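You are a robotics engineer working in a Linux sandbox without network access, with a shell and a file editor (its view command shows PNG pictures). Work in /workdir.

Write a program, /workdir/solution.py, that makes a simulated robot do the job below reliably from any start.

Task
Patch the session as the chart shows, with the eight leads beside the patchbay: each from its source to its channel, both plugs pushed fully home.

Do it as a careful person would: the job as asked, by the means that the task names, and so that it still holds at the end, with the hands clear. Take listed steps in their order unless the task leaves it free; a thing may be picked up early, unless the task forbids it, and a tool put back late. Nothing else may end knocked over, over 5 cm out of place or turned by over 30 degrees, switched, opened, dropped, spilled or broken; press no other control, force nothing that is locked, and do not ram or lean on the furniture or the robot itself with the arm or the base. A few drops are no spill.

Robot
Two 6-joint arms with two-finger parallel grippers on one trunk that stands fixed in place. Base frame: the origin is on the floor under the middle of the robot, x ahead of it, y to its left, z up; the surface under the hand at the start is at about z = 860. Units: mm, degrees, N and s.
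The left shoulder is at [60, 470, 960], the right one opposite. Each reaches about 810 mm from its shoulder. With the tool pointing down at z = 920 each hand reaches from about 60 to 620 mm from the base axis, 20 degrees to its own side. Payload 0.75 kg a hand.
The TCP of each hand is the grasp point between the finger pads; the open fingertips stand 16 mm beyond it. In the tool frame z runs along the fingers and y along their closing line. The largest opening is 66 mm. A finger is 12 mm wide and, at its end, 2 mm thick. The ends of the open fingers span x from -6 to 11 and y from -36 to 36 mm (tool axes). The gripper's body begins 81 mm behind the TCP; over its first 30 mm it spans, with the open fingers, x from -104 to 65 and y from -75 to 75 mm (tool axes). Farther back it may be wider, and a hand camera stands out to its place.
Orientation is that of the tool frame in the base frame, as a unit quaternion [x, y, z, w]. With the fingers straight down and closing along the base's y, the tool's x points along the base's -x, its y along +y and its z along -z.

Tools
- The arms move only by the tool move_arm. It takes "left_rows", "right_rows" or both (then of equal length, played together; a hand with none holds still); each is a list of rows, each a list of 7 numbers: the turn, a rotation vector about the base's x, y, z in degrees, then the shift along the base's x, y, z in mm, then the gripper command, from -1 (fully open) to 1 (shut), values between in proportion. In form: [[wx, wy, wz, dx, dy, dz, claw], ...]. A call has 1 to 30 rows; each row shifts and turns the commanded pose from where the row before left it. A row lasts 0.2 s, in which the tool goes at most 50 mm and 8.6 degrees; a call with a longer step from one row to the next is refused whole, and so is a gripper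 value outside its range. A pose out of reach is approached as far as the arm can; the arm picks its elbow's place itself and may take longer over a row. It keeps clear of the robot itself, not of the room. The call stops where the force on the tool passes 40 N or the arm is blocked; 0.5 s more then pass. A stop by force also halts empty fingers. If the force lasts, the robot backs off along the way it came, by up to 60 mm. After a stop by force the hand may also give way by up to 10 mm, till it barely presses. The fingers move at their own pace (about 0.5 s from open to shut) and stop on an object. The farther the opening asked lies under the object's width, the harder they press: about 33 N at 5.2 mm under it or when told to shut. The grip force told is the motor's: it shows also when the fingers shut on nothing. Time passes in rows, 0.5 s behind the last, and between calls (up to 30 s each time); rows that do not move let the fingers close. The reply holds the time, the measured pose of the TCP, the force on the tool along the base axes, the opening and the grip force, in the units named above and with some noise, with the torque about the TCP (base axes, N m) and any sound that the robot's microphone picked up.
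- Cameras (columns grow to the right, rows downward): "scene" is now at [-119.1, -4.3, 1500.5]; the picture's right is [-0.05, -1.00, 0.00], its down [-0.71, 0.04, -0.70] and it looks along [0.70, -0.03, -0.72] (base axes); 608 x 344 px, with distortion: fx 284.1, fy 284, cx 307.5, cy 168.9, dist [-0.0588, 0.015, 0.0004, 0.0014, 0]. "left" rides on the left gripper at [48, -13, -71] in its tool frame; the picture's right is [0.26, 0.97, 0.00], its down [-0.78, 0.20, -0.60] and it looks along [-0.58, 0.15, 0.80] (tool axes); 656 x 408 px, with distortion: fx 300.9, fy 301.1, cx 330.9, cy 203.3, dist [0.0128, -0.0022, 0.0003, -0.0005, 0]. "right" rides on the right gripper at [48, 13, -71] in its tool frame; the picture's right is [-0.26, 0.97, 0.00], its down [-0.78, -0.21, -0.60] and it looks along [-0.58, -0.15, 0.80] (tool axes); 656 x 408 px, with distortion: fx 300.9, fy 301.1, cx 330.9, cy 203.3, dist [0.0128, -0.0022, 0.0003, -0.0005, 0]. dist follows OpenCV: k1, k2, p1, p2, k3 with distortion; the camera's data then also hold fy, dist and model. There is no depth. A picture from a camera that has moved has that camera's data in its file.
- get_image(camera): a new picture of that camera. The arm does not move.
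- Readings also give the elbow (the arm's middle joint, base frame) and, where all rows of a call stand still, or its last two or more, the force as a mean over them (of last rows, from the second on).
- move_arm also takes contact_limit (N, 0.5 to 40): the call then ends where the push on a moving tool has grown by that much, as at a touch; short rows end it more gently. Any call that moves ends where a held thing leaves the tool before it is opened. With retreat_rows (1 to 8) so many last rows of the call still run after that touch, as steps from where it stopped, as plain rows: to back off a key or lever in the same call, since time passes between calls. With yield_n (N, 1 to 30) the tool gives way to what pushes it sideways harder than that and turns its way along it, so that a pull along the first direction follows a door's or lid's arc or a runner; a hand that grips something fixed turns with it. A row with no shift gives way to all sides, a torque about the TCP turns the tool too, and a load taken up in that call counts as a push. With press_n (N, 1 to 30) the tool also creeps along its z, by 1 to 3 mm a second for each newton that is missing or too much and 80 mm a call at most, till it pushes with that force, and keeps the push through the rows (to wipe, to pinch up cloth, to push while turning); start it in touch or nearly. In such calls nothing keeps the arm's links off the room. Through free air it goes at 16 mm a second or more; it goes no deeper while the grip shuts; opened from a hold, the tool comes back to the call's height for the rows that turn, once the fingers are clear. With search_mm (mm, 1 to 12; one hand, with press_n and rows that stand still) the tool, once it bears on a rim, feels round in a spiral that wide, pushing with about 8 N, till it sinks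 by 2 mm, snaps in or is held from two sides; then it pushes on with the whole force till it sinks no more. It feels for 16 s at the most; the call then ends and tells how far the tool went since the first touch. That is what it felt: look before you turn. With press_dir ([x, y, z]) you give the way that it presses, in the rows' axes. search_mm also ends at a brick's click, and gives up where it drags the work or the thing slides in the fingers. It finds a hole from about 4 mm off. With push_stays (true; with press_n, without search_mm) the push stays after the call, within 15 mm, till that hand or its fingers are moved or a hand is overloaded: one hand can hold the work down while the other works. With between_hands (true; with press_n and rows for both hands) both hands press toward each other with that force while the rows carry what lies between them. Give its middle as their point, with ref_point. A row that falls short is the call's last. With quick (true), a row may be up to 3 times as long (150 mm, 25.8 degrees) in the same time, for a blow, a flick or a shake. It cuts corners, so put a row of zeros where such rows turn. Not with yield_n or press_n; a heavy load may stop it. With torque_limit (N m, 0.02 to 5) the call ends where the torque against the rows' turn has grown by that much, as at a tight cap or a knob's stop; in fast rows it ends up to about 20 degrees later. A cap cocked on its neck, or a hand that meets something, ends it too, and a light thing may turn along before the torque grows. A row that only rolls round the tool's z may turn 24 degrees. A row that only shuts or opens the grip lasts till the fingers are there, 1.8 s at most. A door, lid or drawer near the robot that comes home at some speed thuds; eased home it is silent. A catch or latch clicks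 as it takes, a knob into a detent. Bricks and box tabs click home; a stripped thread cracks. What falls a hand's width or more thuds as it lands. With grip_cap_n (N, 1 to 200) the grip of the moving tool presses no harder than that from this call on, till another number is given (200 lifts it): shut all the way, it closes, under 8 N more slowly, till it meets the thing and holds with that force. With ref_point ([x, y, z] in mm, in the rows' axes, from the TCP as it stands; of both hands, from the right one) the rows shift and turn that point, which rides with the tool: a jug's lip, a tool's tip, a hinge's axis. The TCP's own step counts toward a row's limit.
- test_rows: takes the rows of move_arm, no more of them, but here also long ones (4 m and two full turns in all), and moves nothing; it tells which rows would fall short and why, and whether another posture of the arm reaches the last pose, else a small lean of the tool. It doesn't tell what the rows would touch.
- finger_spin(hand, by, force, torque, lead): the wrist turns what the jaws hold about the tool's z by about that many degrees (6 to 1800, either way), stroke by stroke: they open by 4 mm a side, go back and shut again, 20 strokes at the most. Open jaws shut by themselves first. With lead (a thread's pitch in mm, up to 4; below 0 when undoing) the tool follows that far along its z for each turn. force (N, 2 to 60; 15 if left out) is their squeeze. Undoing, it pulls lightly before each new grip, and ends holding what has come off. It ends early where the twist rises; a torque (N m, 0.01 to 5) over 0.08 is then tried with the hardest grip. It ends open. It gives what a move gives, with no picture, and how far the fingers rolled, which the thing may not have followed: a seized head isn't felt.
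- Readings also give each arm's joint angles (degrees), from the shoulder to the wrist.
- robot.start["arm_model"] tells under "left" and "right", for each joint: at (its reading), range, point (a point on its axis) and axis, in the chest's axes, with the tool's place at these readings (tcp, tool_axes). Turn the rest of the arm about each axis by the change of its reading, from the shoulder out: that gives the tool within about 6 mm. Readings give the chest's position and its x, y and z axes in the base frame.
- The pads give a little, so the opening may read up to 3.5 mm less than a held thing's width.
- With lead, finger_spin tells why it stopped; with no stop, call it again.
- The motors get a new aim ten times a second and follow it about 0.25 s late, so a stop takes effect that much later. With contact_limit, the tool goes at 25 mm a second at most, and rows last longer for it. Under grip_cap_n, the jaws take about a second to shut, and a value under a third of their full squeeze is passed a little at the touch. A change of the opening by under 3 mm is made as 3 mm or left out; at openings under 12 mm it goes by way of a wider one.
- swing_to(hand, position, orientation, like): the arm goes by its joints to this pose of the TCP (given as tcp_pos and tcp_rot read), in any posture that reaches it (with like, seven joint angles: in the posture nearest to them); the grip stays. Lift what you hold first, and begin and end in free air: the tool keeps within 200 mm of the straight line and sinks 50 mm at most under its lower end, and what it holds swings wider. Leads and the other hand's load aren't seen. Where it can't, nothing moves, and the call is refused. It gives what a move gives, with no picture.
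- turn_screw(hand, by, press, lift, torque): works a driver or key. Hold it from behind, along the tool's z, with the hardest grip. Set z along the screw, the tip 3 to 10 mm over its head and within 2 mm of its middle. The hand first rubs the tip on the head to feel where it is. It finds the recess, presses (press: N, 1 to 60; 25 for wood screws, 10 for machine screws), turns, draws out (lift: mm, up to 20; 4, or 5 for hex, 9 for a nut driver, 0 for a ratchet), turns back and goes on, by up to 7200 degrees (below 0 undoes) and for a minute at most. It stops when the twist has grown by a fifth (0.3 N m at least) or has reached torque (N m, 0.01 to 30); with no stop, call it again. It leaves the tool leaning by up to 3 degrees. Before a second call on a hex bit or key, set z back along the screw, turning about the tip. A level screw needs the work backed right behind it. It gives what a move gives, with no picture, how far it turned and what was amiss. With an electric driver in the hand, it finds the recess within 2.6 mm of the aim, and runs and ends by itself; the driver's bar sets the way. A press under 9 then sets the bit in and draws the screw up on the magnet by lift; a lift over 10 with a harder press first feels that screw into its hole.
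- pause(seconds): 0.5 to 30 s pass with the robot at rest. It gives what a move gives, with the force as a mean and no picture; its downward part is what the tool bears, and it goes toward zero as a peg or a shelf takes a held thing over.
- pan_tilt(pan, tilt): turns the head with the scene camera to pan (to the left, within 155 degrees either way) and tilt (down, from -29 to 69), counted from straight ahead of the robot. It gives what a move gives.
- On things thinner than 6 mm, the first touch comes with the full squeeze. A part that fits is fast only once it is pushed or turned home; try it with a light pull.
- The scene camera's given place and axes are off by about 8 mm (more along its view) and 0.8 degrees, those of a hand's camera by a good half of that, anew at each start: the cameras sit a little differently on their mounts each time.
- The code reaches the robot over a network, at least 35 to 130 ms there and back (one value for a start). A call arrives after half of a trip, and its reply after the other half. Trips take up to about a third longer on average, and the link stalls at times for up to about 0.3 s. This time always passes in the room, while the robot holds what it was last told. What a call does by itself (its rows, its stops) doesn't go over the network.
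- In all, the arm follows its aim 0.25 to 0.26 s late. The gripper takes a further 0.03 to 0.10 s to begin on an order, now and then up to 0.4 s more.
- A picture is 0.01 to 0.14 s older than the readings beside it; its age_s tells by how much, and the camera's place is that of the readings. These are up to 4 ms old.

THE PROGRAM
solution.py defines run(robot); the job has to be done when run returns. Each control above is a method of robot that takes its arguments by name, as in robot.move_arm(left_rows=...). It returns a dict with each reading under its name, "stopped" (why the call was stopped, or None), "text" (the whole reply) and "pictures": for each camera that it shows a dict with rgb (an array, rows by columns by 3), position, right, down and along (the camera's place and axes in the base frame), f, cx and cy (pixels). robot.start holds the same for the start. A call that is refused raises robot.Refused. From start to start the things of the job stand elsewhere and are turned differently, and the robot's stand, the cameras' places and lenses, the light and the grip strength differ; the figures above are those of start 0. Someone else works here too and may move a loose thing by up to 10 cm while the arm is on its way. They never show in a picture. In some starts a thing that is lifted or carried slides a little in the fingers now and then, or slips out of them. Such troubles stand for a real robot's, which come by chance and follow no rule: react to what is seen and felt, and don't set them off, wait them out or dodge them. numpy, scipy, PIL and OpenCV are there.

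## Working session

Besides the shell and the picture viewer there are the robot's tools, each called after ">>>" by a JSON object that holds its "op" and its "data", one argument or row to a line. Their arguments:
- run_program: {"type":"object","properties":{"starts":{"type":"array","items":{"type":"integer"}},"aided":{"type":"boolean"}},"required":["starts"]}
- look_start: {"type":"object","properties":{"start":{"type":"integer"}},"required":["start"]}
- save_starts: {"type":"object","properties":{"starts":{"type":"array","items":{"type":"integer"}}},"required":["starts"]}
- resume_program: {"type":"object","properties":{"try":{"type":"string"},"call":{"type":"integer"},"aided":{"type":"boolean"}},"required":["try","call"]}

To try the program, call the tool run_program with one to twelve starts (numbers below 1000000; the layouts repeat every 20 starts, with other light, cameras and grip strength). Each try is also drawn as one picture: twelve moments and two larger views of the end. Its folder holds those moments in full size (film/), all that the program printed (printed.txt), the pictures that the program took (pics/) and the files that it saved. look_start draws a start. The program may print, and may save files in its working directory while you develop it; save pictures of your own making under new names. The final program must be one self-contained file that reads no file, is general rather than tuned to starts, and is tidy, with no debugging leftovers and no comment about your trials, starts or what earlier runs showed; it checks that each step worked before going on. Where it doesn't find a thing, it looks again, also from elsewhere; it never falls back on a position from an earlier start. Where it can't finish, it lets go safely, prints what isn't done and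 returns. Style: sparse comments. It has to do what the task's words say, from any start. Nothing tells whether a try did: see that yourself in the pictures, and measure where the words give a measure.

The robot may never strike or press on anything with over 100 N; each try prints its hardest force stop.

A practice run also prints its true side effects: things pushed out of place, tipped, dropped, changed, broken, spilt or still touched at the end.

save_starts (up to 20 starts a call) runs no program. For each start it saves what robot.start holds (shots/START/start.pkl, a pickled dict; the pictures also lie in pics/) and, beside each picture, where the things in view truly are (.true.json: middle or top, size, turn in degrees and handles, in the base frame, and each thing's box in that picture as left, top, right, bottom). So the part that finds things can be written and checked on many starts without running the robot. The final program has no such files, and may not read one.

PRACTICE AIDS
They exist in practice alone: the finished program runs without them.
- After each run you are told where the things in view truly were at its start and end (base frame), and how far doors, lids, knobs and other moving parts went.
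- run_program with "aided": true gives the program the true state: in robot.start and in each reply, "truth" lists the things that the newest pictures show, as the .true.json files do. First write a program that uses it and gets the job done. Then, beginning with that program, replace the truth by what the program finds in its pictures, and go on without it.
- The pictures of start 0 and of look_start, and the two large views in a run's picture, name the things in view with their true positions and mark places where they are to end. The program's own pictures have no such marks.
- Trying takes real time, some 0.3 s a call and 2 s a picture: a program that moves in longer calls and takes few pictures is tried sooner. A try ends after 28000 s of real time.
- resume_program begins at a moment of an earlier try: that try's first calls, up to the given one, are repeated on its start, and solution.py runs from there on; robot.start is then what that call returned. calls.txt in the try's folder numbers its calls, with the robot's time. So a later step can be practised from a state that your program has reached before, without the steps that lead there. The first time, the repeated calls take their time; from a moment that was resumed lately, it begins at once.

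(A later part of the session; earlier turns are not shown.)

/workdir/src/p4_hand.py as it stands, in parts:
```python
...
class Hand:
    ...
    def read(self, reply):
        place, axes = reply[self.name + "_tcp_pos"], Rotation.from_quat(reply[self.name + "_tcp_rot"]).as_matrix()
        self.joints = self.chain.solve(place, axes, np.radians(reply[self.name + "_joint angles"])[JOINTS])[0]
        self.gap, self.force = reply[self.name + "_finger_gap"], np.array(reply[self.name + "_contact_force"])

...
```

```bash
cd /workdir; sed -n 330,640p src/p6_job.py; cat d_tail.py
```

```text
        poses = [(place + UP * (height - 10 - here[2]), axes)] * bool(here[2] < height - 15)
        tips = [np.r_[point[:2], 75] for point in way] + [target + UP * height] * high + [target + UP * 24]
        poses += [poised(hand.held, bearing, tip) for tip in tips]
        hand.go(*[hand.within_reach(*pose) for pose in poses])

    def insert(self, hand, colour, key, bearing):
        """Sets the held plug into a jack: home if that is its goal, else short of the catch."""
        target, is_goal = jack(*key), key in goals_of(colour)

        def at(z, aside=0):
            return poised(hand.held, bearing, target + aside + UP * z)

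        self.carry(hand, colour, target, bearing)
        views = [self.inspect(hand, colour, 3, 6)]
        note("log", "   now wound", hand.wound)  #DEV
        if not ANGLES[0] < hand_angle(hand.held) < ANGLES[1] + 5:
            raise Trouble("the plug sits askew in the fingers")
        hand.go(at(9), pace=10)
        sweeps, before = [22, 32] * is_goal, np.zeros(3)
        for _ in range(11):
            views.append(self.look(hand))
            held = held_plug(views[-1].within(*hand.pose()), colour, hand.held, 2, 4)
            note("log", "   refit", tip_of(held) - tip_of(hand.held), held.quality, hand.marks)  #DEV
            if held.quality > 0.33 and np.linalg.norm(tip_of(held) - tip_of(hand.held)) > 1.8:
                hand.held = held
            off = hand.tip() - target
            note("tip", hand, colour, key)  #DEV
            if off[2] < -4 and np.linalg.norm(off[:2]) < 4:
                break
            self.mind_tether(hand, target, off, before)
            cord = self.cord_in_the_way(views, target) if sweeps and off[2] > 6 else None
            views, before = [], off
            if cord:
                way, start = cord[0], cord[0] * min(cord[1] - 10, -4)
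                end = way * min(sweeps.pop(0), 22 / max(abs(way[1]), 0.1))
                hand.go(at(7, start), at(1, start), at(1, end), at(9, end), at(9), pace=8)
            elif off[2] > 6 or np.linalg.norm(off[:2]) > 1.6:
                hand.go(at(3.5), pace=10, touching=off[2] < 1)
            else:
                hand.go(at(-9), pace=7)
        else:
            raise Trouble("the plug doesn't enter")
        hand.go(at(-PARKED_DEPTH), pace=5, push=7, touching=True)
        note("tip", hand, colour, key)  #DEV
        self.seated[key], self.proud[key] = colour, max(HOME_DEPTH + hand.tip()[2], 5)
        if is_goal:
            self.bear_down(hand, key, *at(-HOME_DEPTH), (26, 30, 33, 35, 35))
            if 0 < self.proud[key] < 6.5 and not self.setbacks % 2:
                self.draw_out(hand, key, self.expected(key))
                raise Trouble("something lies under the plug")
        else:
            hand.go(hand.pose(), touching=True)
        self.let_go(hand)

    def mind_tether(self, hand, target, off, before):
        """Gives in where the plug is held back the same way twice running, and bars the jacks that are as far."""
        if min(np.linalg.norm(off[:2]), np.linalg.norm(before[:2])) > 4.5 and unit(off[:2]) @ unit(before[:2]) > 0.7:
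            back, (place, axes) = unit(off * [1, 1, 0]), hand.pose()
            hand.barred |= {key for key in JACKS if (jack(*key) - target) @ back < 20}
            hand.go(hand.within_reach(place + back * 20 + UP * 15, axes), touching=True)
            raise Trouble("the plug is held back")

    def cord_in_the_way(self, views, target):
        """The way from a jack to a cord that would get under the plug's collar, and its distance, or None."""
        cords = [cord_beside(view, target, set(self.seated.values())) for view in views]
        note("log", "   cords", [(round(cord[0], 2), round(heading(cord[1])), float(cord[2])) for cord in cords])  #DEV
        cords = [cord for cord in cords if cord[0] > (0.3 if self.setbacks else 0.45) and cord[2] < 8.8]
        return max(cords, key=lambda cord: cord[0])[1:] if cords else None

    def let_go(self, hand):
        hand.held = None
        hand.grip(24)
        hand.withdraw()

    def expected(self, key):
        return Plug(jack(*key) + UP * (COLLAR + self.proud[key]), -UP, 0.0)

    def gauge(self, view, key, tolerance=1.8, sure=0.25):
        """The plug in a jack as a view shows it, or else as it was left. Notes how far it stands proud."""
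        plug = standing_plug(view, self.seated[key], jack(*key))
        note("standing", view, self.seated[key], key, plug)  #DEV
        height = plug.middle[2] - SEATED_HEIGHT
        if plug.quality < sure:
            return self.expected(key)
        self.proud[key] = height if height > tolerance else 0
        return plug

    def hover(self, hand, key):
        """Brings the open fingers over a standing plug. Returns the plug and the tool's axes for it."""
        held = gripped(GRIP_ANGLE, PAD)
        bearing = self.stance(hand, key, held, self.anchor(self.seated[key], key))
        if bearing is None:
            self.reach[key] = self.reach[key] - {hand.side} or {-hand.side}
            raise Trouble("a jack is out of reach")
        place, axes = poised(held, bearing, jack(*key) - UP * PARKED_DEPTH)
        near = hand.within_reach(place - axes[:, 2] * 50, axes)
        above = hand.within_reach(np.r_[near[0][:2], 140], axes)
        detour = [*hand.over_cords(*above), above] if np.linalg.norm(hand.pose()[0] - near[0]) > 55 else []
        hand.go(*detour, near, gap=28, pace=48)
        return self.gauge(self.look(hand), key), axes

    def close_at(self, hand, place, axes):
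        hand.go((place - axes[:, 2] * 22, axes), (place - axes[:, 2] * 12, axes), gap=28, pace=14)
        hand.settle(place, axes)
        hand.grip(0)

    def pull(self, hand, key):
        """Takes a plug out of the jack in which it stands."""
        plug, axes = self.hover(hand, key)
        self.close_at(hand, plug.middle - axes @ PAD, axes)
        if hand.gap < 6 and not plug.quality:
            self.disturb(self.seated.pop(key), more=[plug.middle])
        self.draw_out(hand, key, plug)

    def draw_out(self, hand, key, plug):
        heard = hand.heard
        self.take_up(hand, plug, 0, self.anchor(self.seated.get(key), key))
        hand.heard = heard
        del self.seated[key]

    def press(self, colour):
        """Pushes a standing plug home: the fingers shut on its boot and bear on its body. One that won't go is taken out."""
        key, hand = min(((key, self.hands[side]) for key in self.standing(colour) if self.proud[key] for side in self.reach[key]),
                        key=lambda pair: np.linalg.norm(pair[1].pose()[0] - jack(*pair[0])))
        plug, axes = self.hover(self.use(hand), key)
        if not self.proud[key]:
            return hand.withdraw()
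        self.close_at(hand, plug.middle - axes @ BEYOND + UP * 4, axes)
        note("log", "closed at", hand.pose()[0] + hand.pose()[1] @ BEYOND - plug.middle, "gap", hand.gap)  #DEV
        self.bear_down(hand, key, jack(*key) + UP * COLLAR - axes @ BEYOND, axes, (26, 30, 33, 35, 36, 37, 37))
        self.let_go(hand)
        if self.proud[key]:
            self.pull(hand, key)
            raise Trouble("the plug doesn't go home")

    def bear_down(self, hand, key, home, axes, forces):
        """Rocks a plug down, harder each time, till it is home. How far it still stands proud is seen, or else felt."""
        snaps, push, aside = hand.heard.count("snap"), 16, np.zeros(3)
        for force in forces:
            aim = home + aside + UP * max(hand.pose()[0][2] - home[2] - 10, -3)
            try:
                hand.go(*[(aim + 1.5 * step, axes) for step in (EX, EY, -EX, -EY, 0)], pace=10, push=push, touching=True)
                felt = np.linalg.norm(hand.force)
            except Trouble:
                felt = 43
            view, off, snapped = hand.look(), hand.pose()[0] - home, hand.heard.count("snap") > snaps
            down = felt > 32 and -6 < off[2] < (-0.5 if hand.held else 5)
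            self.proud[key] = 0 if snapped or down else max(off[2] + 2, 2)
            self.gauge(view, key, 1.8 if snapped else 1.0, 0.2)
            note("log", "   pushed", off, round(push), aside, snapped, self.proud[key])  #DEV
            if snapped or off[2] < -9 or felt > 30 and not self.proud[key]:
                break
            aside = np.clip(aside - 0.7 * off * [1, 1, 0], -4, 4)
            push = min(push + np.clip(force - felt, -10, 7), force - 3)
        hand.go(hand.pose(), touching=True)

    def tow(self, colour):
        """Draws a lead onto the desk by its standing plug, so that the loose one comes to lie in the open."""
        key = self.standing(colour)[0]
        hand = self.use(min((self.hands[side] for side in self.reach[key]), key=lambda hand: -hand.side * self.sides[colour]))
        self.pull(hand, key)
        way = [np.r_[jack(*key)[:2], 190], (-20, hand.side * 300, 190), (-20, hand.side * 420, 90), (-10, hand.side * 400, 10)]
        poses = [hand.within_reach(*poised(hand.held, hand.inward(np.array(tip)), np.array(tip))) for tip in way]
        hand.go(*poses, pace=25, grip_cap_n=14)
        hand.grip(0, grip_cap_n=200)
        self.sides[colour], self.loose[colour] = hand.side * 300, []
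        self.inspect(hand, colour, 4, 10)

    def place(self, hand, colour):
        """Sets the held plug into the next jack of the lead's route."""
        goal = GRIP_ANGLE - 8
        while way := route(colour, hand.side, self.seated, self.reach, hand.barred)[1]:
            note("log", "route", way)  #DEV
            key, angle = way[len(self.standing(colour))][0], hand_angle(hand.held)
            if ANGLES[0] < angle < ANGLES[1]:
                bearing = self.stance(hand, key, hand.held, hand.anchor)
                if bearing is not None:
                    return self.insert(hand, colour, key, bearing)
                hand.barred.add(key)
            elif ANGLES[1] <= angle < 118 and goal > 5 and self.straighten(hand, colour, key, goal):
                goal -= 6
            else:
                break
        self.lay_down(hand, colour)
        raise Trouble("the plug has to be gripped anew")

    def shift(self, colour):
        """Takes a plug that stands in a spare jack on to its goal."""
        standing, goals, moves = self.standing(colour), goals_of(colour), []
        for key, (goal, other_goal) in product(standing, (goals, goals[::-1])):
            if key not in goals and goal not in self.seated and self.reach[key] & self.reach[goal]:
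                other = next((other for other in standing if other != key), other_goal)
                cost = winding([(key, goal), (other, other_goal)]) + 3 * max(np.linalg.norm(jack(*goal) - jack(*other)) - SPAN, 0)
                moves.append((cost + 300 * (not self.reach[other] & self.reach[other_goal]), key, goal))
        if not moves:
            raise Trouble("a goal is taken or out of reach")
        _, key, goal = min(moves)
        hand = self.use(min((self.hands[side] for side in self.reach[key] & self.reach[goal]),
                            key=lambda hand: np.linalg.norm(hand.shoulder() - jack(*goal))))
        self.pull(hand, key)
        bearing = self.stance(hand, goal, hand.held, hand.anchor)
        if bearing is None:
            self.reach[goal] = self.reach[goal] - {hand.side} or {-hand.side}
            raise Trouble("a jack is out of reach")
        self.insert(hand, colour, goal, bearing)

    def advance(self, colour):
        """Moves one plug of the lead a stage on."""
        standing = self.standing(colour)
        for hand in self.hands.values():
            if hand.held:
                return self.place(hand, colour)
        if len(standing) == 2:
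            return self.press(colour) if set(standing) == set(goals_of(colour)) else self.shift(colour)
        for plug in self.find(colour):
            hand = self.nearest_hand(plug.middle)
            if route(colour, hand.side, self.seated, self.reach)[1] is None:
                return self.tow(colour) if set(standing) & set(goals_of(colour)) else self.shift(colour)
            grasp = self.grasp(hand, plug)
            if grasp:
                return self.pick(self.use(hand), colour, plug, grasp)
        if not standing:
            self.disturb(colour)
            raise Trouble("no plug of the lead can be gripped")
        self.tow(colour)

    def recover(self, colour):
        """Gets the hands clear after a step that failed, and finds the patchbay anew if it has moved."""
        for hand in self.hands.values():
            with suppress(Trouble):
                if hand.held and not hand.holds():
                    hand.held = None
                    self.disturb(colour, more=[hand.pose()[0]])
                if hand.gap < 20:
                    hand.grip(0 if hand.held else 26, grip_cap_n=200)
                hand.rise(90)
        with suppress(Trouble):
            if self.bay_has_moved():
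                self.empty_hands(colour)
                self.set_out()

    def empty_hands(self, colour):
        for hand in self.hands.values():
            if hand.held:
                with suppress(Trouble):
                    self.lay_down(hand, colour)
            if hand.gap < 20:
                hand.held = None
                hand.grip(26, grip_cap_n=200)

    def patch(self, colour):
        self.setbacks = 0
        for _ in range(24):
            if self.done(colour) or self.setbacks > 9:
                break
            try:
                self.advance(colour)
            except Trouble as trouble:
                note("log", "TROUBLE", trouble)  #DEV
                self.setbacks += 1
                self.recover(colour)
            note("point", colour, self.proud and {key[0][0] + str(key[1]): self.seated[key][:2] + str(round(self.proud[key])) for key in self.seated})  #DEV
        self.empty_hands(colour)

    def review(self):
        """Looks the patchbay over. If a plug was heard to come out, those that can't be seen are put down for another push."""
        unsure = {key for key in self.seated if not self.proud[key]}
        for y in (114, 38, -38, -114):
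            place = np.array([-95, y, 105])
            hand = self.use(self.nearest_hand(place))
            pose = hand.within_reach(place, upright(180, 10))
            hand.go(*hand.over_cords(*pose), pose, gap=OPEN, pace=48)
            view = hand.look()
            unsure -= {key for key in unsure if abs(jack(*key)[1] - y) < 100 and self.gauge(view, key, 2.6, 0.3).quality}
        note("log", "unsure", unsure)  #DEV
        if any("pop" in hand.heard for hand in self.hands.values()):
            self.proud.update(dict.fromkeys(unsure, DOUBTED))

    def work(self):
        self.set_out()
        order = working_order(self.sides, self.reach)
        note("log", "order", order, {side: "".join(key[0][0] + str(key[1]) for key in JACKS if side in self.reach[key]) for side in (1, -1)})  #DEV
        note("point", "start")  #DEV
        self.patch_all(order)

    def patch_all(self, order):
        for lap in range(3):
            for colour in order:
                if not self.done(colour):
                    if self.bay_has_moved():
                        self.set_out()
                    self.patch(colour)
            if lap == 0:
                with suppress(Trouble):
                    self.review()


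def run(robot):
    job = Job(robot)
    try:
        job.work()
    except Trouble as trouble:
        print("Stopped:", trouble)
    for hand in job.hands.values():
        with suppress(Trouble):
            job.rest(hand)
    left = [colour for colour in CHART if not job.done(colour)]
    print("Not patched: " + ", ".join(left) if left else "All eight leads are patched.")
import os, pickle, time, traceback
np.set_printoptions(precision=1, suppress=True, linewidth=220)
class Dev:
    troubles=0; most=99; until=1e9; log=None; calls=[]; n=0; robot=None; recs=[]; last=None; truth=None; job=None; clock=0; t0=time.time()
def dlog(*a):
    if Dev.log is None: Dev.log=open('log.txt','w'); os.makedirs('im',exist_ok=True)
    print(f'[{Dev.n} {Dev.clock:.0f}]',*[round(float(x),2) if isinstance(x,float) else x for x in a],file=Dev.log,flush=True)
class Spy:
    def __init__(s,robot): s._r=robot; s.start=robot.start; s.Refused=robot.Refused
    def __getattr__(s,k):
        f=getattr(s._r,k)
        def call(**kw):
            r=f(**kw); Dev.n+=1; Dev.clock=r.get('clock',Dev.clock)
            if Dev.clock>Dev.until: raise RuntimeError('out of time')
            Dev.calls.append((Dev.n,k,kw,{a:b for a,b in r.items() if a not in('pictures','text')}))
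            if k=='get_image':
                c=kw['camera']; p=r['pictures'][c]; Dev.last=f'im/{Dev.n:04d}_{c[0]}.png'
                cv2.imwrite(Dev.last,p['rgb'][...,::-1]); T=r.get('truth'); Dev.truth=T['things'] if isinstance(T,dict) else T
            elif k=='move_arm':
                h='left' if 'left_rows' in kw else 'right'
                dlog('mv',h[0],len(kw[h+'_rows']),{a:b for a,b in kw.items() if 'rows' not in a and a!='press_dir'} or '',np.array(r[h+'_tcp_pos']),'F',np.array(r[h+'_contact_force']),'gap',r[h+'_finger_gap'],r[h+'_grip_force'],r['stopped'] or '',r.get('heard') or '',r.get(f'the {h} tool went since the first touch') or '')
            return r
        return call
def rec(kind,view,**kw):
    Dev.recs.append(dict(kind=kind,file=Dev.last,pic={k:v for k,v in view.picture.items() if k!='rgb'},place=view.place,axes=view.axes,white=Dev.job.hands[1 if Dev.last[-5]=='l' else -1].white,truth=Dev.truth,**kw))
def note(kind,*a):
    if kind=='log':
        dlog(*a)
        if a[0]=='TROUBLE':
            Dev.troubles+=1
            if Dev.troubles>=Dev.most: raise RuntimeError('enough troubles')
    elif kind=='path':
        h,path=a
        if Dev.job:
            c=[Dev.job.clearance(*h.pose(q),h.gap) for q in path]
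            if min(c)<3: dlog('   tight',np.array(c).round())
    elif kind=='look':
        h,prior,view,reach,fit=a
        if fit: dlog('   look',h.name[0],h.pose()[0],'marks',fit[2:],'reach',reach,'moved',view.place-prior.place)
        rec('look',view,pose=h.pose(),hand=h.name,prior=(prior.place,prior.axes),seated=dict(Dev.job.seated))
    elif kind=='plugs':
        view,c,P=a
        if P: dlog('   plugs',c,[(p.middle.round(),round(heading(p.axis)),round(np.degrees(np.arcsin(p.axis[2]))),round(float(p.quality),2)) for p in P])
    elif kind=='held':
        h,view,c,p=a; place,axes=h.pose()
        dlog('   held',p.middle,'angle',hand_angle(p),'side',float(np.degrees(p.axis[1])),'q',float(p.quality),'tip',place+axes@(p.middle+p.axis*TIP),[((h.frame()[1].T@(t['centre']-h.frame()[0])).round().astype(int).tolist(),t['tilt']) for t in Dev.truth or [] if t['name']==c+' patch plug'])
        rec('held',view,colour=c,pose=(place,axes),plug=tuple(p),hand=h.name)
    elif kind=='standing':
        view,c,key,p=a; o,F,_=Dev.job.hands[1 if Dev.last[-5]=='l' else -1].frame(); T=[t for t in Dev.truth or [] if t['name']==c+' patch plug']
        t=min(T,key=lambda t:np.linalg.norm(t['centre']-(o+F@jack(*key)))) if T else None
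        dlog('   standing',c,key,p.middle-jack(*key)-UP*COLLAR,np.degrees(p.axis[:2]),'q',float(p.quality),t and (t['centre'],t['tilt']))
        rec('standing',view,colour=c,key=key,plug=tuple(p))
    elif kind=='tip':
        h,c,key=a; p,A=h.pose(); H=h.held or gripped(GRIP_ANGLE,BEYOND); o,F,_=h.frame(); T=[t for t in Dev.truth or [] if t['name']==c+' patch plug']
        t=min(T,key=lambda t:np.linalg.norm(t['centre']-(o+F@p))) if T else None
        dlog('T',key,'tip',p+A@tip_of(H)-jack(*key),'lean',np.degrees((A@H.axis)[:2]),t and (t['centre'],t['tilt']))
    elif kind=='point':
        job=Dev.job; state=dict(job.__dict__,robot=None,hands={k:dict(h.__dict__,robot=None,chain=None,mount=(h.mount.place,h.mount.axes)) for k,h in job.hands.items()})
        def plain(x):
            if isinstance(x,Plug): return ('Plug',)+tuple(x)
            if isinstance(x,dict): return {k:plain(v) for k,v in x.items()}
            if isinstance(x,list): return [plain(v) for v in x]
            return x
        pickle.dump((Dev.n,plain(state)),open(f'ck_{Dev.n:04d}.pkl','wb')); dlog('== point',*a); pickle.dump(Dev.recs,open('recs.pkl','wb'))
def dev_job(robot,resume=None):
    spy=Spy(robot)
    if resume:
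        folder=resume.rsplit('/',1)[0]
        spy.start=pickle.load(open(f'/workdir/runs/{folder}/start.pkl','rb'))
    pickle.dump(dict(spy.start),open('start.pkl','wb'))
    job=Dev.job=Job(spy)
    if resume:
        def full(x):
            if isinstance(x,tuple) and x and isinstance(x[0],str) and x[0]=='Plug': return Plug(*x[1:])
            if isinstance(x,dict): return {k:full(v) for k,v in x.items()}
            if isinstance(x,list): return [full(v) for v in x]
            return x
        Dev.n,state=pickle.load(open(f'/workdir/runs/{resume}.pkl','rb')); state=full(state)
        for k,h in job.hands.items(): h.__dict__.update({a:b for a,b in state['hands'][k].items() if a not in('robot','chain','mount')})
        job.__dict__.update({a:b for a,b in state.items() if a not in('robot','hands')})
    return job
def dev_run(robot,f,resume=None):
    try: f(dev_job(robot,resume))
    except Exception: dlog(traceback.format_exc()); print(traceback.format_exc()[-600:])
    finally: pickle.dump(Dev.recs,open('recs.pkl','wb')); pickle.dump(Dev.calls,open('calls.pkl','wb')); dlog('real',time.time()-Dev.t0)
```

```bash
cd /workdir; cat sm.sh lg.sh vw.sh; ./sm.sh 017_start21; cat mock.py; cat t32.py; cat t35.py
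```

```text
#!/bin/bash
# sm.sh run : troubles, snags and finished leads
awk '/TROUBLE|SNAG|CAUGHT|order|unsure|real/ {print} /== point/ { if ($5!=c) {print $1,$2,"LEAD",$5; c=$5} last=$0 } END {print last}' runs/$1/log.txt | tr -d "'" | sed 's/  */ /g; s/TROUBLE/!/' | cut -c1-${W:-230} | paste -sd' ' | fold -w 4000
#!/bin/bash
# lg.sh run [from call] [to call] : compact log
awk -v a=${2:-0} -v b=${3:-99999} '{n=substr($1,2)+0; if (n>=a && n<=b) print}' runs/$1/log.txt | grep -v "${X:-look\|refit}" | sed 's/array(//g; s/  */ /g; s/(right hand)//; s/(left hand)//; s/(the readings.*//; s/grip_cap_n/cap/; s/channel/C/g; s/source/S/g' | tr -d "'" | cut -c1-${W:-170}
#!/bin/bash
# vw.sh run from to [step] [cols] [scale]: montage of hand pictures
d=runs/$1/im; f=$(ls $d | awk -v a=$2 -v b=$3 -v s=${4:-1} '{n=substr($1,1,4)+0; if(n>=a&&n<=b&&$1!~/_s/){ if(k++%s==0) print "'$d'/"$1}}'); python3 mg.py v/a.png ${5:-4} ${6:-0.68} $f
[21 33] order (red, orange, yellow, purple, blue, white, green, pink) {1: s1s2s3s4s5s6c1c2c3c4c5c6c7, -1: s1s2s3s4s5s6s7s8c1c2c3c4c5c6c7c8} [21 33] LEAD start [29 44] LEAD red [54 80] ! the fingers missed the plug [64 93] ! the fingers missed the plug [74 108] ! the fingers missed the plug [84 120] ! the fingers missed the plug [94 133] ! the fingers missed the plug [115 166] ! the patchbay has moved [183 262] LEAD orange [279 386] LEAD yellow [305 420] ! something lies under the plug [332 518] ! no plug of the lead can be gripped [337 529] ! a plug cant be gripped where it lies [341 533] ! a plug cant be gripped where it lies  self.patch_all(order)  note("log", "!", trouble) #DEV [341 533] real 3163.99 [339 531] == point yellow {s1: re0, c3: re0, s5: or0, c7: or0}
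import sys, pickle, glob, time, traceback
exec(''.join(open(f).read() for f in sorted(glob.glob('/workdir/src/p*.py'))))
np.set_printoptions(precision=1, suppress=True, linewidth=220)
bays=pickle.load(open('/workdir/bays.pkl','rb'))
VERB=False
class W: pass
def note(kind,*a):
    if kind=='log' and (VERB or a[0]=='TROUBLE') and a[0]!='   refit': print('   ',round(W.clock),*[round(x,2) if isinstance(x,float) else x for x in a])
    if kind=='log' and a[0]=='pivot': W.dips.append((a[3],round(a[2])))
    if kind=='log' and a[0]=='grasp': W.ang=round(a[4][0])
    if kind=='path':
        h,path=a; c=[W.job.clearance(*h.pose(q),min(h.gap,30)) for q in path]
        if min(c)<-3: print('    tight',round(W.clock),traceback.extract_stack()[-3].name,np.array(c).round(),h.pose(path[int(np.argmin(c))])[0])
class Mock:
    class Refused(Exception): pass
    def __init__(s,k,rng,slip):
        s.start=pickle.load(open(f'/workdir/shots/{k}/start.pkl','rb')); s.rng=rng; s.slip=slip
        s.o,s.yaw=bays[k][:2]; s.F=about_z(s.yaw); s.st=dict(s.start); s.hold={'left':None,'right':None}
        s.plugs={}
        for side,cols in ((1,('red','orange','yellow','purple')),(-1,('blue','white','green','pink'))):
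            for i,c in enumerate(cols):
                x=rng.uniform(-60,55); ax=about_z(rng.uniform(-18,18))@-EX
                s.plugs[c]=[[np.array([x,side*(208+75*i+36*j),-43.]),ax,None] for j in (0,1)]
    def reply(s,**kw): return {**s.st,'stopped':None,'heard':'',**kw}
    def get_image(s,camera): return s.reply(pictures=s.start['pictures'])
    def move_arm(s,grip_cap_n=None,contact_limit=None,**kw):
        (k,rows),=kw.items(); n=k[:-5]; h=W.job.hands[1 if n=='left' else -1]; heard=''; stopped=None
        assert 1<=len(rows)<=30
        W.clock+=.5+.2*len(rows); W.calls+=1
        for r in rows: assert np.linalg.norm(r[:3])<=8.6 and np.linalg.norm(r[3:6])<=50 and abs(r[6])<=1
        if np.any(np.array(rows)[:,:6]): q=s.path[-1]
        else: q=h.joints
        p,A,_=h.chain.forward(q); s.st[n+'_tcp_pos']=p; s.st[n+'_tcp_rot']=Rotation.from_matrix(A).as_quat(); s.st[n+'_joint angles']=np.degrees(np.insert(q,2,0))
        p,A=h.pose(q); gap=(1-rows[-1][6])*33
        if gap<5 and not s.hold[n]:
            for c in s.plugs:
                for pl in s.plugs[c]:
                    if np.linalg.norm(A.T@(pl[0]-p)-PAD)<12 or pl[2] and np.linalg.norm(A.T@(pl[0]-p)-BEYOND)<8: s.hold[n]=[c,pl,A.T@(pl[0]-p)*[1,0,1],unit(A.T@pl[1]*[1,0,1])]
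        H=s.hold[n]
        if H:
            c,pl=H[:2]
            if grip_cap_n==10:
                o=max(np.degrees(np.arcsin(np.clip(0,0,1))),0); H[3]=gripped(s.rng.normal(29,5)).axis
            was=pl[0][2]; pl[0],pl[1]=p+A@H[2],A@H[3]; tip=pl[0]+pl[1]*TIP
            pl[2]=next((key for key in JACKS if np.linalg.norm((tip-jack(*key))[:2])<3 and tip[2]<-3),None)
            if pl[2] and tip[2]<-26: heard='snap'; pl[0]=jack(*pl[2])+UP*(COLLAR-1)
            other=[x for x in s.plugs[c] if x is not pl][0]; d=(other[0]-pl[0])*[1,1,0]
            if not other[2] and np.linalg.norm(d)>215:
                other[0]=pl[0]+unit(d)*215; other[0][2]=7+floor_at(other[0]); other[1]=unit(d)
                if 160<abs(other[0][1])<183 and abs(other[0][0])<80: other[0][1:]=np.sign(other[0][1])*183,-43
            if other[2] and np.linalg.norm(other[0]-pl[0])>265: print('    taut',round(W.clock),c,other[2],pl[0])
            lost=not pl[2] and len(rows)>5 and s.rng.random()<s.slip
            if gap>15 or lost:
                s.hold[n]=None
                if lost: stopped='slip'
                if not pl[2]: pl[0]=np.r_[pl[0][:2],7+floor_at(pl[0])]; pl[1]=about_z(s.rng.uniform(0,360))@EX
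            else: gap=12
        s.st[n+'_finger_gap']=gap
        return s.reply(heard=heard,stopped=stopped)
_path=Hand.path
def path(h,*a): h.robot.path=_path(h,*a); return h.robot.path
Hand.path=path
class FV:
    def __init__(s,h): s.h=h; s.place=h.pose()[0]+h.pose()[1]@h.mount.place
    def within(s,*a): return s
    def at(s,*a): return s
def look(h,anew=False): h.marks=30; W.clock+=.5; return FV(h)
Hand.look=Hand.snap=look
def find_bay(*a,**k): return W.r.o,W.r.yaw,.8
def mount_shift(*a): return np.zeros(3)
def white_of(v): return 0
def loose_plugs(v,c,around,within): return [Plug(p[0].copy(),p[1].copy(),.55) for p in W.r.plugs[c] if not p[2] and np.linalg.norm((p[0]-around)[:2])<min(within,130)]
def cord_beside(*a): return 0.0,EX,0.0
def held_plug(v,c,*a): H=W.r.hold[v.h.name]; return Plug(H[2],H[3],.5) if H else Plug(PAD,UP,.1)
def standing_plug(v,c,t):
    for p in W.r.plugs[c]:
        if p[2] and np.allclose(jack(*p[2]),t): return Plug(p[0].copy(),-UP,.5)
    return Plug(t,-UP,.05)
def one(k,seed=0,slip=0):
    W.clock=0; W.calls=0; W.dips=[]; W.r=Mock(k,np.random.default_rng(seed+k),slip); job=W.job=Job(W.r); t=time.time()
    if hasattr(job,'work'): job.work()
    else:
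        job.set_out(); job.plan()
        for c in job.order: job.patch(c)
    ok=all({p[2] for p in W.r.plugs[c]}==set(goals_of(c)) for c in CHART)
    print(k,'OK' if ok else 'FAIL',sum(map(job.done,CHART)),'clock',round(W.clock),'calls',W.calls,'cpu',round(time.time()-t),W.dips,flush=True)
if __name__=='__main__':
    VERB='v' in sys.argv; slip=.03 if 's' in sys.argv else 0
    for k in [int(a) for a in sys.argv[1:] if a.isdigit()]: one(k,0,slip)
exec(open('dev.py').read())
import re
FR=np.array([0.2,1.3,1.25,0.05,0.12,0.07])
def rows(run):
    st=pickle.load(open(f'runs/{run}/start.pkl','rb')); C={n:Chain(st['arm_model'][n],np.array(st['chest position']),st['chest axes']) for n in('left','right')}
    out=[]; Q={h:np.radians(st[h+'_joint angles'])[JOINTS] for h in C}; sl={h:np.zeros(6) for h in C}
    for n,k,kw,r in pickle.load(open(f'runs/{run}/calls.pkl','rb')):
        if k!='move_arm': continue
        h='left' if 'left_rows' in kw else 'right'; qc=Q[h]+sl[h]; p,A,_=C[h].forward(qc); p0=C[h].forward(Q[h])[0]
        for row in kw[h+'_rows']:
            p=p+row[3:6]; A=turn(np.radians(row[:3]))@A; q=C[h].solve(p,A,qc)[0]; sl[h]=np.clip(sl[h]+(q-qc),-SLACK,SLACK); qc=q
        P,R=np.array(r[h+'_tcp_pos']),Rotation.from_quat(r[h+'_tcp_rot']).as_matrix()
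        q=Q[h]=C[h].solve(P,R,np.radians(r[h+'_joint angles'])[JOINTS])[0]
        J=C[h].forward(q)[2]; J=np.vstack([J[:3]/1000,J[3:]]); F=np.array(r[h+'_contact_force']); s=sl[h]/SLACK
        out.append(dict(n=n,h=h,F=F,load=F+np.linalg.inv(J.T)[:3]@(FR*s),s=s,pos=P,gap=r[h+'_finger_gap'],rows=len(kw[h+'_rows']),way=P-p0,stopped=r['stopped']))
    return out
if __name__=='__main__':
  for run in sys.argv[1:]:
    R=rows(run); free=[r for r in R if np.linalg.norm(r['way'])>30 and r['pos'][2]>950]
    for name,S in(('empty',[r for r in free if r['gap']>15]),('held',[r for r in free if r['gap']<=15])):
        L=np.linalg.norm([r['load'] for r in S],axis=1); print(run,name,len(S),np.percentile(L,[50,75,90,95]))
        for r in S:
            if np.linalg.norm(r['load'])>6: print('    ',r['n'],r['h'][0],r['rows'],'F',r['F'].round(),'load',r['load'].round(),r['s'][1:3].round(1),r['way'].round(),r['stopped'] or '')
exec(open('dev.py').read())
import re
def cases(runs):
  for run in runs:
    R={int(r['file'][3:7]):r for r in recs(run) if r['kind']=='look'}
    L=open(f'runs/{run}/log.txt').read().split('\n'); col={int(r['file'][3:7]):r['colour'] for r in recs(run) if r['kind']=='held'}
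    for i,l in enumerate(L):
        if 'now wound' in l:
            n=int(l[1:].split()[0]); seq=[]; ns=[n]; first=None
            for m in L[i+1:]:
                if 'now wound' in m or '== point' in m or 'TROUBLE' in m: break
                if 'pushed' in m: seq.append(m.split()[-2:]); first=first or int(m[1:].split()[0])
                if "] T (" in m:
                    k=re.findall(r"\('(\w+)', (\d)\)",m)[0]; key=(k[0],int(k[1])); j=int(m[1:].split()[0])
                    if j in R: ns.append(j)
            if seq: yield run,col[n],key,[R[j] for j in ns],R[first],seq[-1][0]=='True' and len(seq)<=3
if __name__=='__main__':
    ims=[]
    for run,c,key,rs,first,ok in cases(sys.argv[1:]):
        r=rs[-1]; v=r['view'](); u=np.round(v.project(jack(*key)+UP*16)); off=u-np.array([65,65]); k=1.45
        im=cv2.warpAffine(v.rgb,np.array([[k,0,-off[0]*k],[0,k,-off[1]*k]]),(188,200),flags=cv2.INTER_CUBIC)
        im=(255*(im/255.)**.7).astype(np.uint8); cv2.putText(im,f"{run[-2:]}/{r['file'][4:7]}",(2,14),0,.5,(0,255,0) if ok else (255,40,40),2); ims.append(im)
    tile(ims,10)
```

```bash
cd /workdir; cat dev.py | head -60; for r in 017_start21 017_start22 017_start28 017_start33; do echo $r; python3 - $r <<'E'
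import sys,re
L=open(f'runs/{sys.argv[1]}/log.txt').read().split('\n'); seq=[]; F=None; st=None
for l in L:
    if '] mv ' in l:
        m=re.search(r"F \[([^\]]*)\]",l); F=[float(x) for x in m.group(1).split()]
    if 'standing' in l:
        m=re.search(r"q ([\d.]+) .*?, ([\d.]+)\],",l); st=m.groups() if m else None
    if 'pushed' in l:
        m=re.search(r"pushed \[([^\]]*)\] (-?\d+) \[[^\]]*\] (\w+) ([-\d.]+)",l); z=float(m.group(1).split()[2])
        if not seq: seq.append(l.split()[0])
        seq.append(f"(p{m.group(2)} F{F[2]:.0f} z{z:.1f} g{float(m.group(4)):.1f} T{float(st[1])-916 if st else -9:.0f}{' SNAP' if m.group(3)=='True' else ''})")
    if ('== point' in l or 'TROUBLE' in l) and seq: print(' ',' '.join(seq)); seq=[]
E
done
```

```text
import glob, json, pickle, time, sys
exec(''.join(open(f).read() for f in sorted(glob.glob('/workdir/src/p*.py'))))
def note(*a): pass
np.set_printoptions(precision=2, suppress=True, linewidth=200)
def load(png):
    j=json.load(open(png[:-4]+'.json')); j['rgb']=cv2.imread(png)[...,::-1].copy(); return j
def start(s): return pickle.load(open(f'/workdir/shots/{s}/start.pkl','rb'))
def logpics(run):
    out=[]
    for e in pickle.load(open(f'/workdir/runs/{run}/log.pkl','rb')):
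        if 'img' in e:
            e['pic']['rgb']=cv2.imread(f'/workdir/runs/{run}/'+e['img'])[...,::-1].copy(); out.append(e)
    return out
def tile(ims,cols,path='v/a.png'):
    H=max(i.shape[0] for i in ims); W=max(i.shape[1] for i in ims)
    ims=[np.pad(i,((0,H-i.shape[0]),(0,W-i.shape[1]),(0,0))) for i in ims]
    while len(ims)%cols: ims.append(ims[0]*0)
    cv2.imwrite(path,np.vstack([np.hstack(ims[i:i+cols]) for i in range(0,len(ims),cols)])[...,::-1])
def dot(im,u,c=(0,255,0),r=2): cv2.circle(im,(int(round(u[0]*16)),int(round(u[1]*16))),int(r*16),c,1,cv2.LINE_AA,4)
def draw_plug(im,v,m,a,k=1,c=(0,255,0),off=(0,0)):
    spots=plug_outline((m-v.place)@a>0,False)[0]; M=PlugMatcher.__new__(PlugMatcher); M.view=v
    for u in M.pixels(np.r_[m,a][None],spots[:len(spots)//2])[0]: dot(im,(u-off+.5)*k-.5,c,0.6)
def crop_plug(v,p,text='',size=(130,170),k=2,gamma=.7):
    u=np.round(v.project(p.middle+p.axis*12)); off=u-np.array(size)//2
    im=cv2.warpAffine(v.rgb,np.array([[k,0,(-off[0]+.5)*k-.5],[0,k,(-off[1]+.5)*k-.5]]),(int(size[0]*k),int(size[1]*k)),flags=cv2.INTER_CUBIC)
    im=(255*(im/255.)**gamma).astype(np.uint8); draw_plug(im,v,p.middle,p.axis,k,off=off); cv2.putText(im,text,(2,13),0,.45,(255,255,255),1); return im
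def recs(run):
    R=pickle.load(open(f'/workdir/runs/{run}/recs.pkl','rb'))
    for r in R:
        def view(r=r):
            return View(dict(r['pic'],rgb=cv2.imread(f'/workdir/runs/{run}/'+r['file'])[...,::-1].copy()),r.get('white',(.09,-.1))).at(r['place'],r['axes'])
        r['view']=view
    return R
017_start21
  [44 (p16 F11 z-0.7 g0.0 T2 SNAP)
  [168 (p16 F15 z16.0 g18.0 T23) (p23 F23 z10.8 g14.5 T18) (p27 F18 z-3.6 g0.0 T5 SNAP)
  [228 (p16 F16 z10.2 g12.6 T19) (p18 F19 z8.4 g10.7 T18) (p25 F23 z-2.4 g0.0 T7 SNAP)
  [257 (p16 F23 z9.6 g13.8 T23) (p14 F15 z-0.2 g4.6 T15) (p21 F21 z-1.3 g3.2 T14) (p28 F21 z-6.8 g0.0 T9) (p32 F24 z-7.1 g0.0 T9)
  [295 (p16 F15 z8.5 g10.0 T15) (p20 F17 z0.1 g3.2 T7) (p25 F23 z0.1 g2.5 T7) (p30 F27 z-0.0 g2.3 T7) (p30 F27 z-0.1 g2.4 T7)
017_start22
  [86 (p16 F10 z4.7 g6.3 T6) (p23 F17 z-1.4 g0.0 T0 SNAP)
  [110 (p16 F14 z-0.3 g2.3 T2) (p23 F22 z-2.4 g0.0 T0 SNAP)
  [138 (p16 F12 z5.0 g7.0 T7) (p23 F15 z-2.4 g0.0 T0 SNAP)
  [175 (p16 F12 z3.6 g5.7 T6) (p23 F20 z0.4 g2.4 T3) (p27 F19 z-2.4 g0.0 T0 SNAP)
  [206 (p16 F11 z1.9 g4.3 T5) (p23 F16 z-1.7 g0.0 T2) (p27 F20 z-1.9 g0.0 T1 SNAP)
  [243 (p16 F10 z-1.1 g0.0 T0 SNAP)
  [269 (p16 F12 z-1.2 g0.0 T0 SNAP)
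  [298 (p16 F18 z5.0 g6.8 T7) (p23 F25 z1.1 g3.4 T3) (p27 F28 z0.9 g2.9 T3) (p30 F30 z0.3 g2.7 T2) (p32 F31 z0.3 g2.8 T2)
  [322 (p16 F16 z3.2 g4.8 T5) (p23 F26 z1.9 g3.3 T3) (p27 F29 z1.4 g2.9 T3) (p30 F29 z1.2 g2.6 T3) (p32 F32 z0.8 g2.4 T2)
  [340 (p16 F21 z5.9 g3.3 T3) (p20 F23 z5.2 g2.1 T3) (p25 F28 z5.0 g2.3 T3) (p27 F29 z4.7 g2.5 T3) (p29 F29 z2.4 g2.7 T3) (p33 F33 z2.2 g2.5 T3) (p34 F31 z2.2 g2.6 T3)
  [376 (p16 F14 z3.3 g5.1 T5) (p23 F24 z1.7 g3.8 T3) (p27 F26 z1.5 g3.4 T3) (p30 F32 z1.1 g3.0 T3) (p32 F34 z0.9 g2.7 T3)
  [439 (p16 F14 z4.6 g5.8 T6) (p23 F27 z2.1 g3.8 T4) (p25 F22 z1.8 g3.6 T3) (p30 F27 z-0.2 g0.0 T2 SNAP)
  [495 (p16 F12 z-1.3 g0.0 T0 SNAP)
  [519 (p16 F17 z3.4 g3.8 T4) (p23 F26 z2.3 g3.5 T3) (p23 F29 z2.3 g2.7 T3) (p25 F30 z2.2 g3.0 T3) (p26 F28 z2.1 g2.7 T3)
  [543 (p16 F17 z3.8 g4.0 T-9) (p22 F35 z3.0 g4.0 T-9) (p16 F25 z2.9 g4.0 T-9) (p19 F25 z2.8 g3.8 T-9) (p23 F32 z2.5 g3.7 T-9)
  [561 (p16 F23 z4.6 g4.5 T-9) (p13 F22 z4.6 g3.9 T-9) (p16 F23 z4.5 g4.1 T-9) (p20 F31 z3.7 g4.8 T-9) (p23 F29 z2.9 g4.7 T-9) (p28 F34 z2.4 g4.5 T-9) (p28 F32 z2.2 g4.2 T-9)
  [598 (p16 F22 z2.7 g5.2 T-9) (p19 F30 z0.9 g4.0 T-9) (p16 F24 z0.9 g3.8 T-9) (p20 F29 z0.7 g3.9 T-9) (p22 F30 z0.5 g4.0 T-9)
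  [660 (p16 F21 z2.6 g3.9 T-9) (p21 F24 z1.4 g3.2 T-9) (p26 F28 z1.4 g3.3 T-9) (p28 F27 z1.4 g3.5 T-9) (p32 F36 z1.0 g3.4 T-9)
  [678 (p16 F23 z7.8 g4.3 T-9) (p17 F23 z7.6 g4.5 T-9) (p22 F30 z7.4 g4.2 T-9) (p25 F30 z7.2 g4.1 T-9) (p29 F29 z2.3 g2.9 T-9) (p33 F38 z2.1 g2.8 T-9) (p31 F34 z2.1 g2.6 T-9)
  [723 (p16 F20 z6.2 g7.6 T-9) (p19 F25 z4.6 g5.8 T-9) (p21 F28 z4.4 g6.2 T-9) (p23 F28 z4.3 g5.1 T-9) (p26 F32 z4.1 g5.1 T-9)
  [751 (p16 F20 z6.8 g8.6 T-9) (p18 F26 z5.4 g7.0 T-9) (p19 F24 z5.1 g6.9 T-9) (p25 F31 z4.6 g6.4 T-9) (p28 F33 z4.1 g5.7 T-9)
  [769 (p16 F23 z8.8 g6.6 T-9) (p14 F20 z8.7 g5.1 T-9) (p21 F24 z7.6 g4.4 T-9) (p28 F33 z3.6 g4.5 T-9) (p30 F32 z3.5 g4.6 T-9) (p33 F33 z3.4 g4.1 T-9) (p34 F0 z3.3 g4.2 T-9)
017_start28
  [96 (p16 F16 z4.1 g8.3 T6) (p23 F26 z1.6 g3.4 T3) (p26 F22 z0.9 g3.4 T3) (p30 F29 z-0.2 g3.3 T3) (p32 F26 z-2.2 g3.6 T3)
  [120 (p16 F17 z8.7 g11.2 T10) (p23 F23 z1.5 g3.1 T3) (p27 F27 z1.3 g2.9 T3) (p30 F26 z1.1 g2.9 T3) (p32 F28 z0.9 g2.8 T2)
  [150 (p16 F17 z5.5 g7.5 T7) (p22 F20 z-1.8 g0.0 T0 SNAP)
  [231 (p16 F16 z8.1 g9.7 T10) (p23 F23 z1.5 g3.2 T3) (p27 F27 z1.2 g2.6 T3) (p30 F29 z1.1 g2.7 T3) (p32 F32 z1.0 g2.6 T3)
  [392 (p16 F16 z4.4 g5.9 T6) (p23 F20 z-1.8 g0.0 T0 SNAP)
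  [414 (p16 F14 z-2.5 g0.0 T0 SNAP)
  [457 (p16 F12 z-1.3 g0.0 T0 SNAP)
  [489 (p16 F14 z8.9 g11.4 T11) (p23 F19 z-0.6 g2.8 T2) (p27 F23 z-3.0 g0.0 T0 SNAP)
  [519 (p16 F13 z2.2 g3.7 T4) (p21 F18 z-1.8 g0.0 T0 SNAP)
  [550 (p16 F10 z-1.6 g0.0 T0 SNAP)
  [579 (p16 F14 z-1.0 g0.0 T0 SNAP)
  [609 (p16 F15 z1.2 g2.7 T3) (p20 F20 z1.2 g3.0 T3) (p27 F29 z0.9 g2.9 T3) (p24 F23 z0.9 g2.9 T3) (p31 F33 z0.8 g2.7 T3)
  [633 (p16 F12 z1.1 g2.1 T2) (p23 F20 z-1.5 g0.0 T0 SNAP)
  [710 (p16 F19 z5.1 g7.4 T-9) (p22 F21 z-2.0 g0.0 T-9 SNAP)
  [730 (p16 F14 z-1.0 g0.0 T-9 SNAP)
  [760 (p16 F14 z9.5 g10.8 T-9) (p23 F18 z-1.7 g0.0 T-9 SNAP)
  [787 (p16 F14 z2.0 g3.2 T-9) (p23 F23 z0.5 g2.2 T-9) (p27 F24 z0.4 g1.9 T-9) (p30 F28 z0.4 g2.1 T-9) (p32 F29 z0.3 g2.4 T-9)
  [805 (p16 F20 z3.6 g4.3 T-9) (p14 F18 z3.5 g4.8 T-9) (p20 F22 z2.6 g4.5 T-9) (p21 F24 z2.5 g4.4 T-9) (p21 F23 z2.5 g4.5 T-9) (p22 F38 z2.4 g4.9 T-9) (p21 F29 z2.3 g4.9 T-9)
017_start33
  [123 (p16 F16 z3.7 g5.9 T6) (p23 F25 z0.4 g3.5 T3) (p26 F30 z0.4 g2.6 T3) (p29 F29 z0.2 g2.8 T3) (p32 F30 z0.1 g2.5 T3)
  [147 (p16 F20 z4.3 g5.7 T5) (p20 F29 z2.0 g4.0 T3) (p18 F29 z1.9 g3.5 T3) (p18 F25 z1.8 g3.4 T3) (p23 F29 z-1.3 g0.0 T0 SNAP)
  [178 (p16 F16 z-2.1 g0.0 T0 SNAP)
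  [212 (p16 F16 z8.9 g10.4 T10) (p21 F19 z2.3 g4.2 T4) (p27 F28 z0.7 g2.5 T2) (p30 F33 z0.7 g2.6 T2) (p27 F29 z0.6 g2.5 T2)
  [276 (p16 F14 z-0.9 g0.0 T0 SNAP)
  [310 (p16 F17 z4.9 g6.2 T6) (p20 F18 z-1.5 g0.0 T0 SNAP)
  [342 (p16 F10 z-1.2 g0.0 T0 SNAP)
  [368 (p16 F11 z-1.5 g0.0 T0 SNAP)
  [442 (p16 F16 z-2.9 g0.0 T-9 SNAP)
  [462 (p16 F14 z2.6 g3.9 T-9) (p23 F25 z-2.1 g0.0 T-9 SNAP)
  [517 (p16 F13 z-1.3 g0.0 T0 SNAP)
  [535 (p16 F16 z8.5 g10.9 T11) (p23 F20 z-4.6 g0.0 T0 SNAP)
  [565 (p16 F17 z-1.0 g0.0 T-9 SNAP)
  [594 (p16 F14 z-0.8 g0.0 T-9 SNAP)
  [621 (p16 F16 z-0.5 g0.0 T-9 SNAP)
  [650 (p16 F15 z1.9 g3.9 T3) (p23 F23 z0.9 g2.9 T2) (p27 F27 z0.4 g0.0 T1 SNAP)
  [704 (p16 F10 z-2.3 g0.0 T0 SNAP)
  [732 (p16 F18 z4.3 g6.2 T6) (p23 F25 z1.9 g3.8 T4) (p26 F27 z1.7 g3.6 T4) (p28 F28 z1.5 g3.7 T4) (p32 F32 z0.3 g3.3 T4)
  [750 (p16 F22 z6.9 g4.5 T4) (p16 F21 z6.2 g4.9 T4) (p22 F24 z3.7 g5.1 T4) (p28 F32 z3.3 g4.8 T4) (p30 F-1 z3.2 g5.0 T3) (p23 F24 z3.1 g4.2 T3) (p30 F0 z3.2 g4.0 T3)
```

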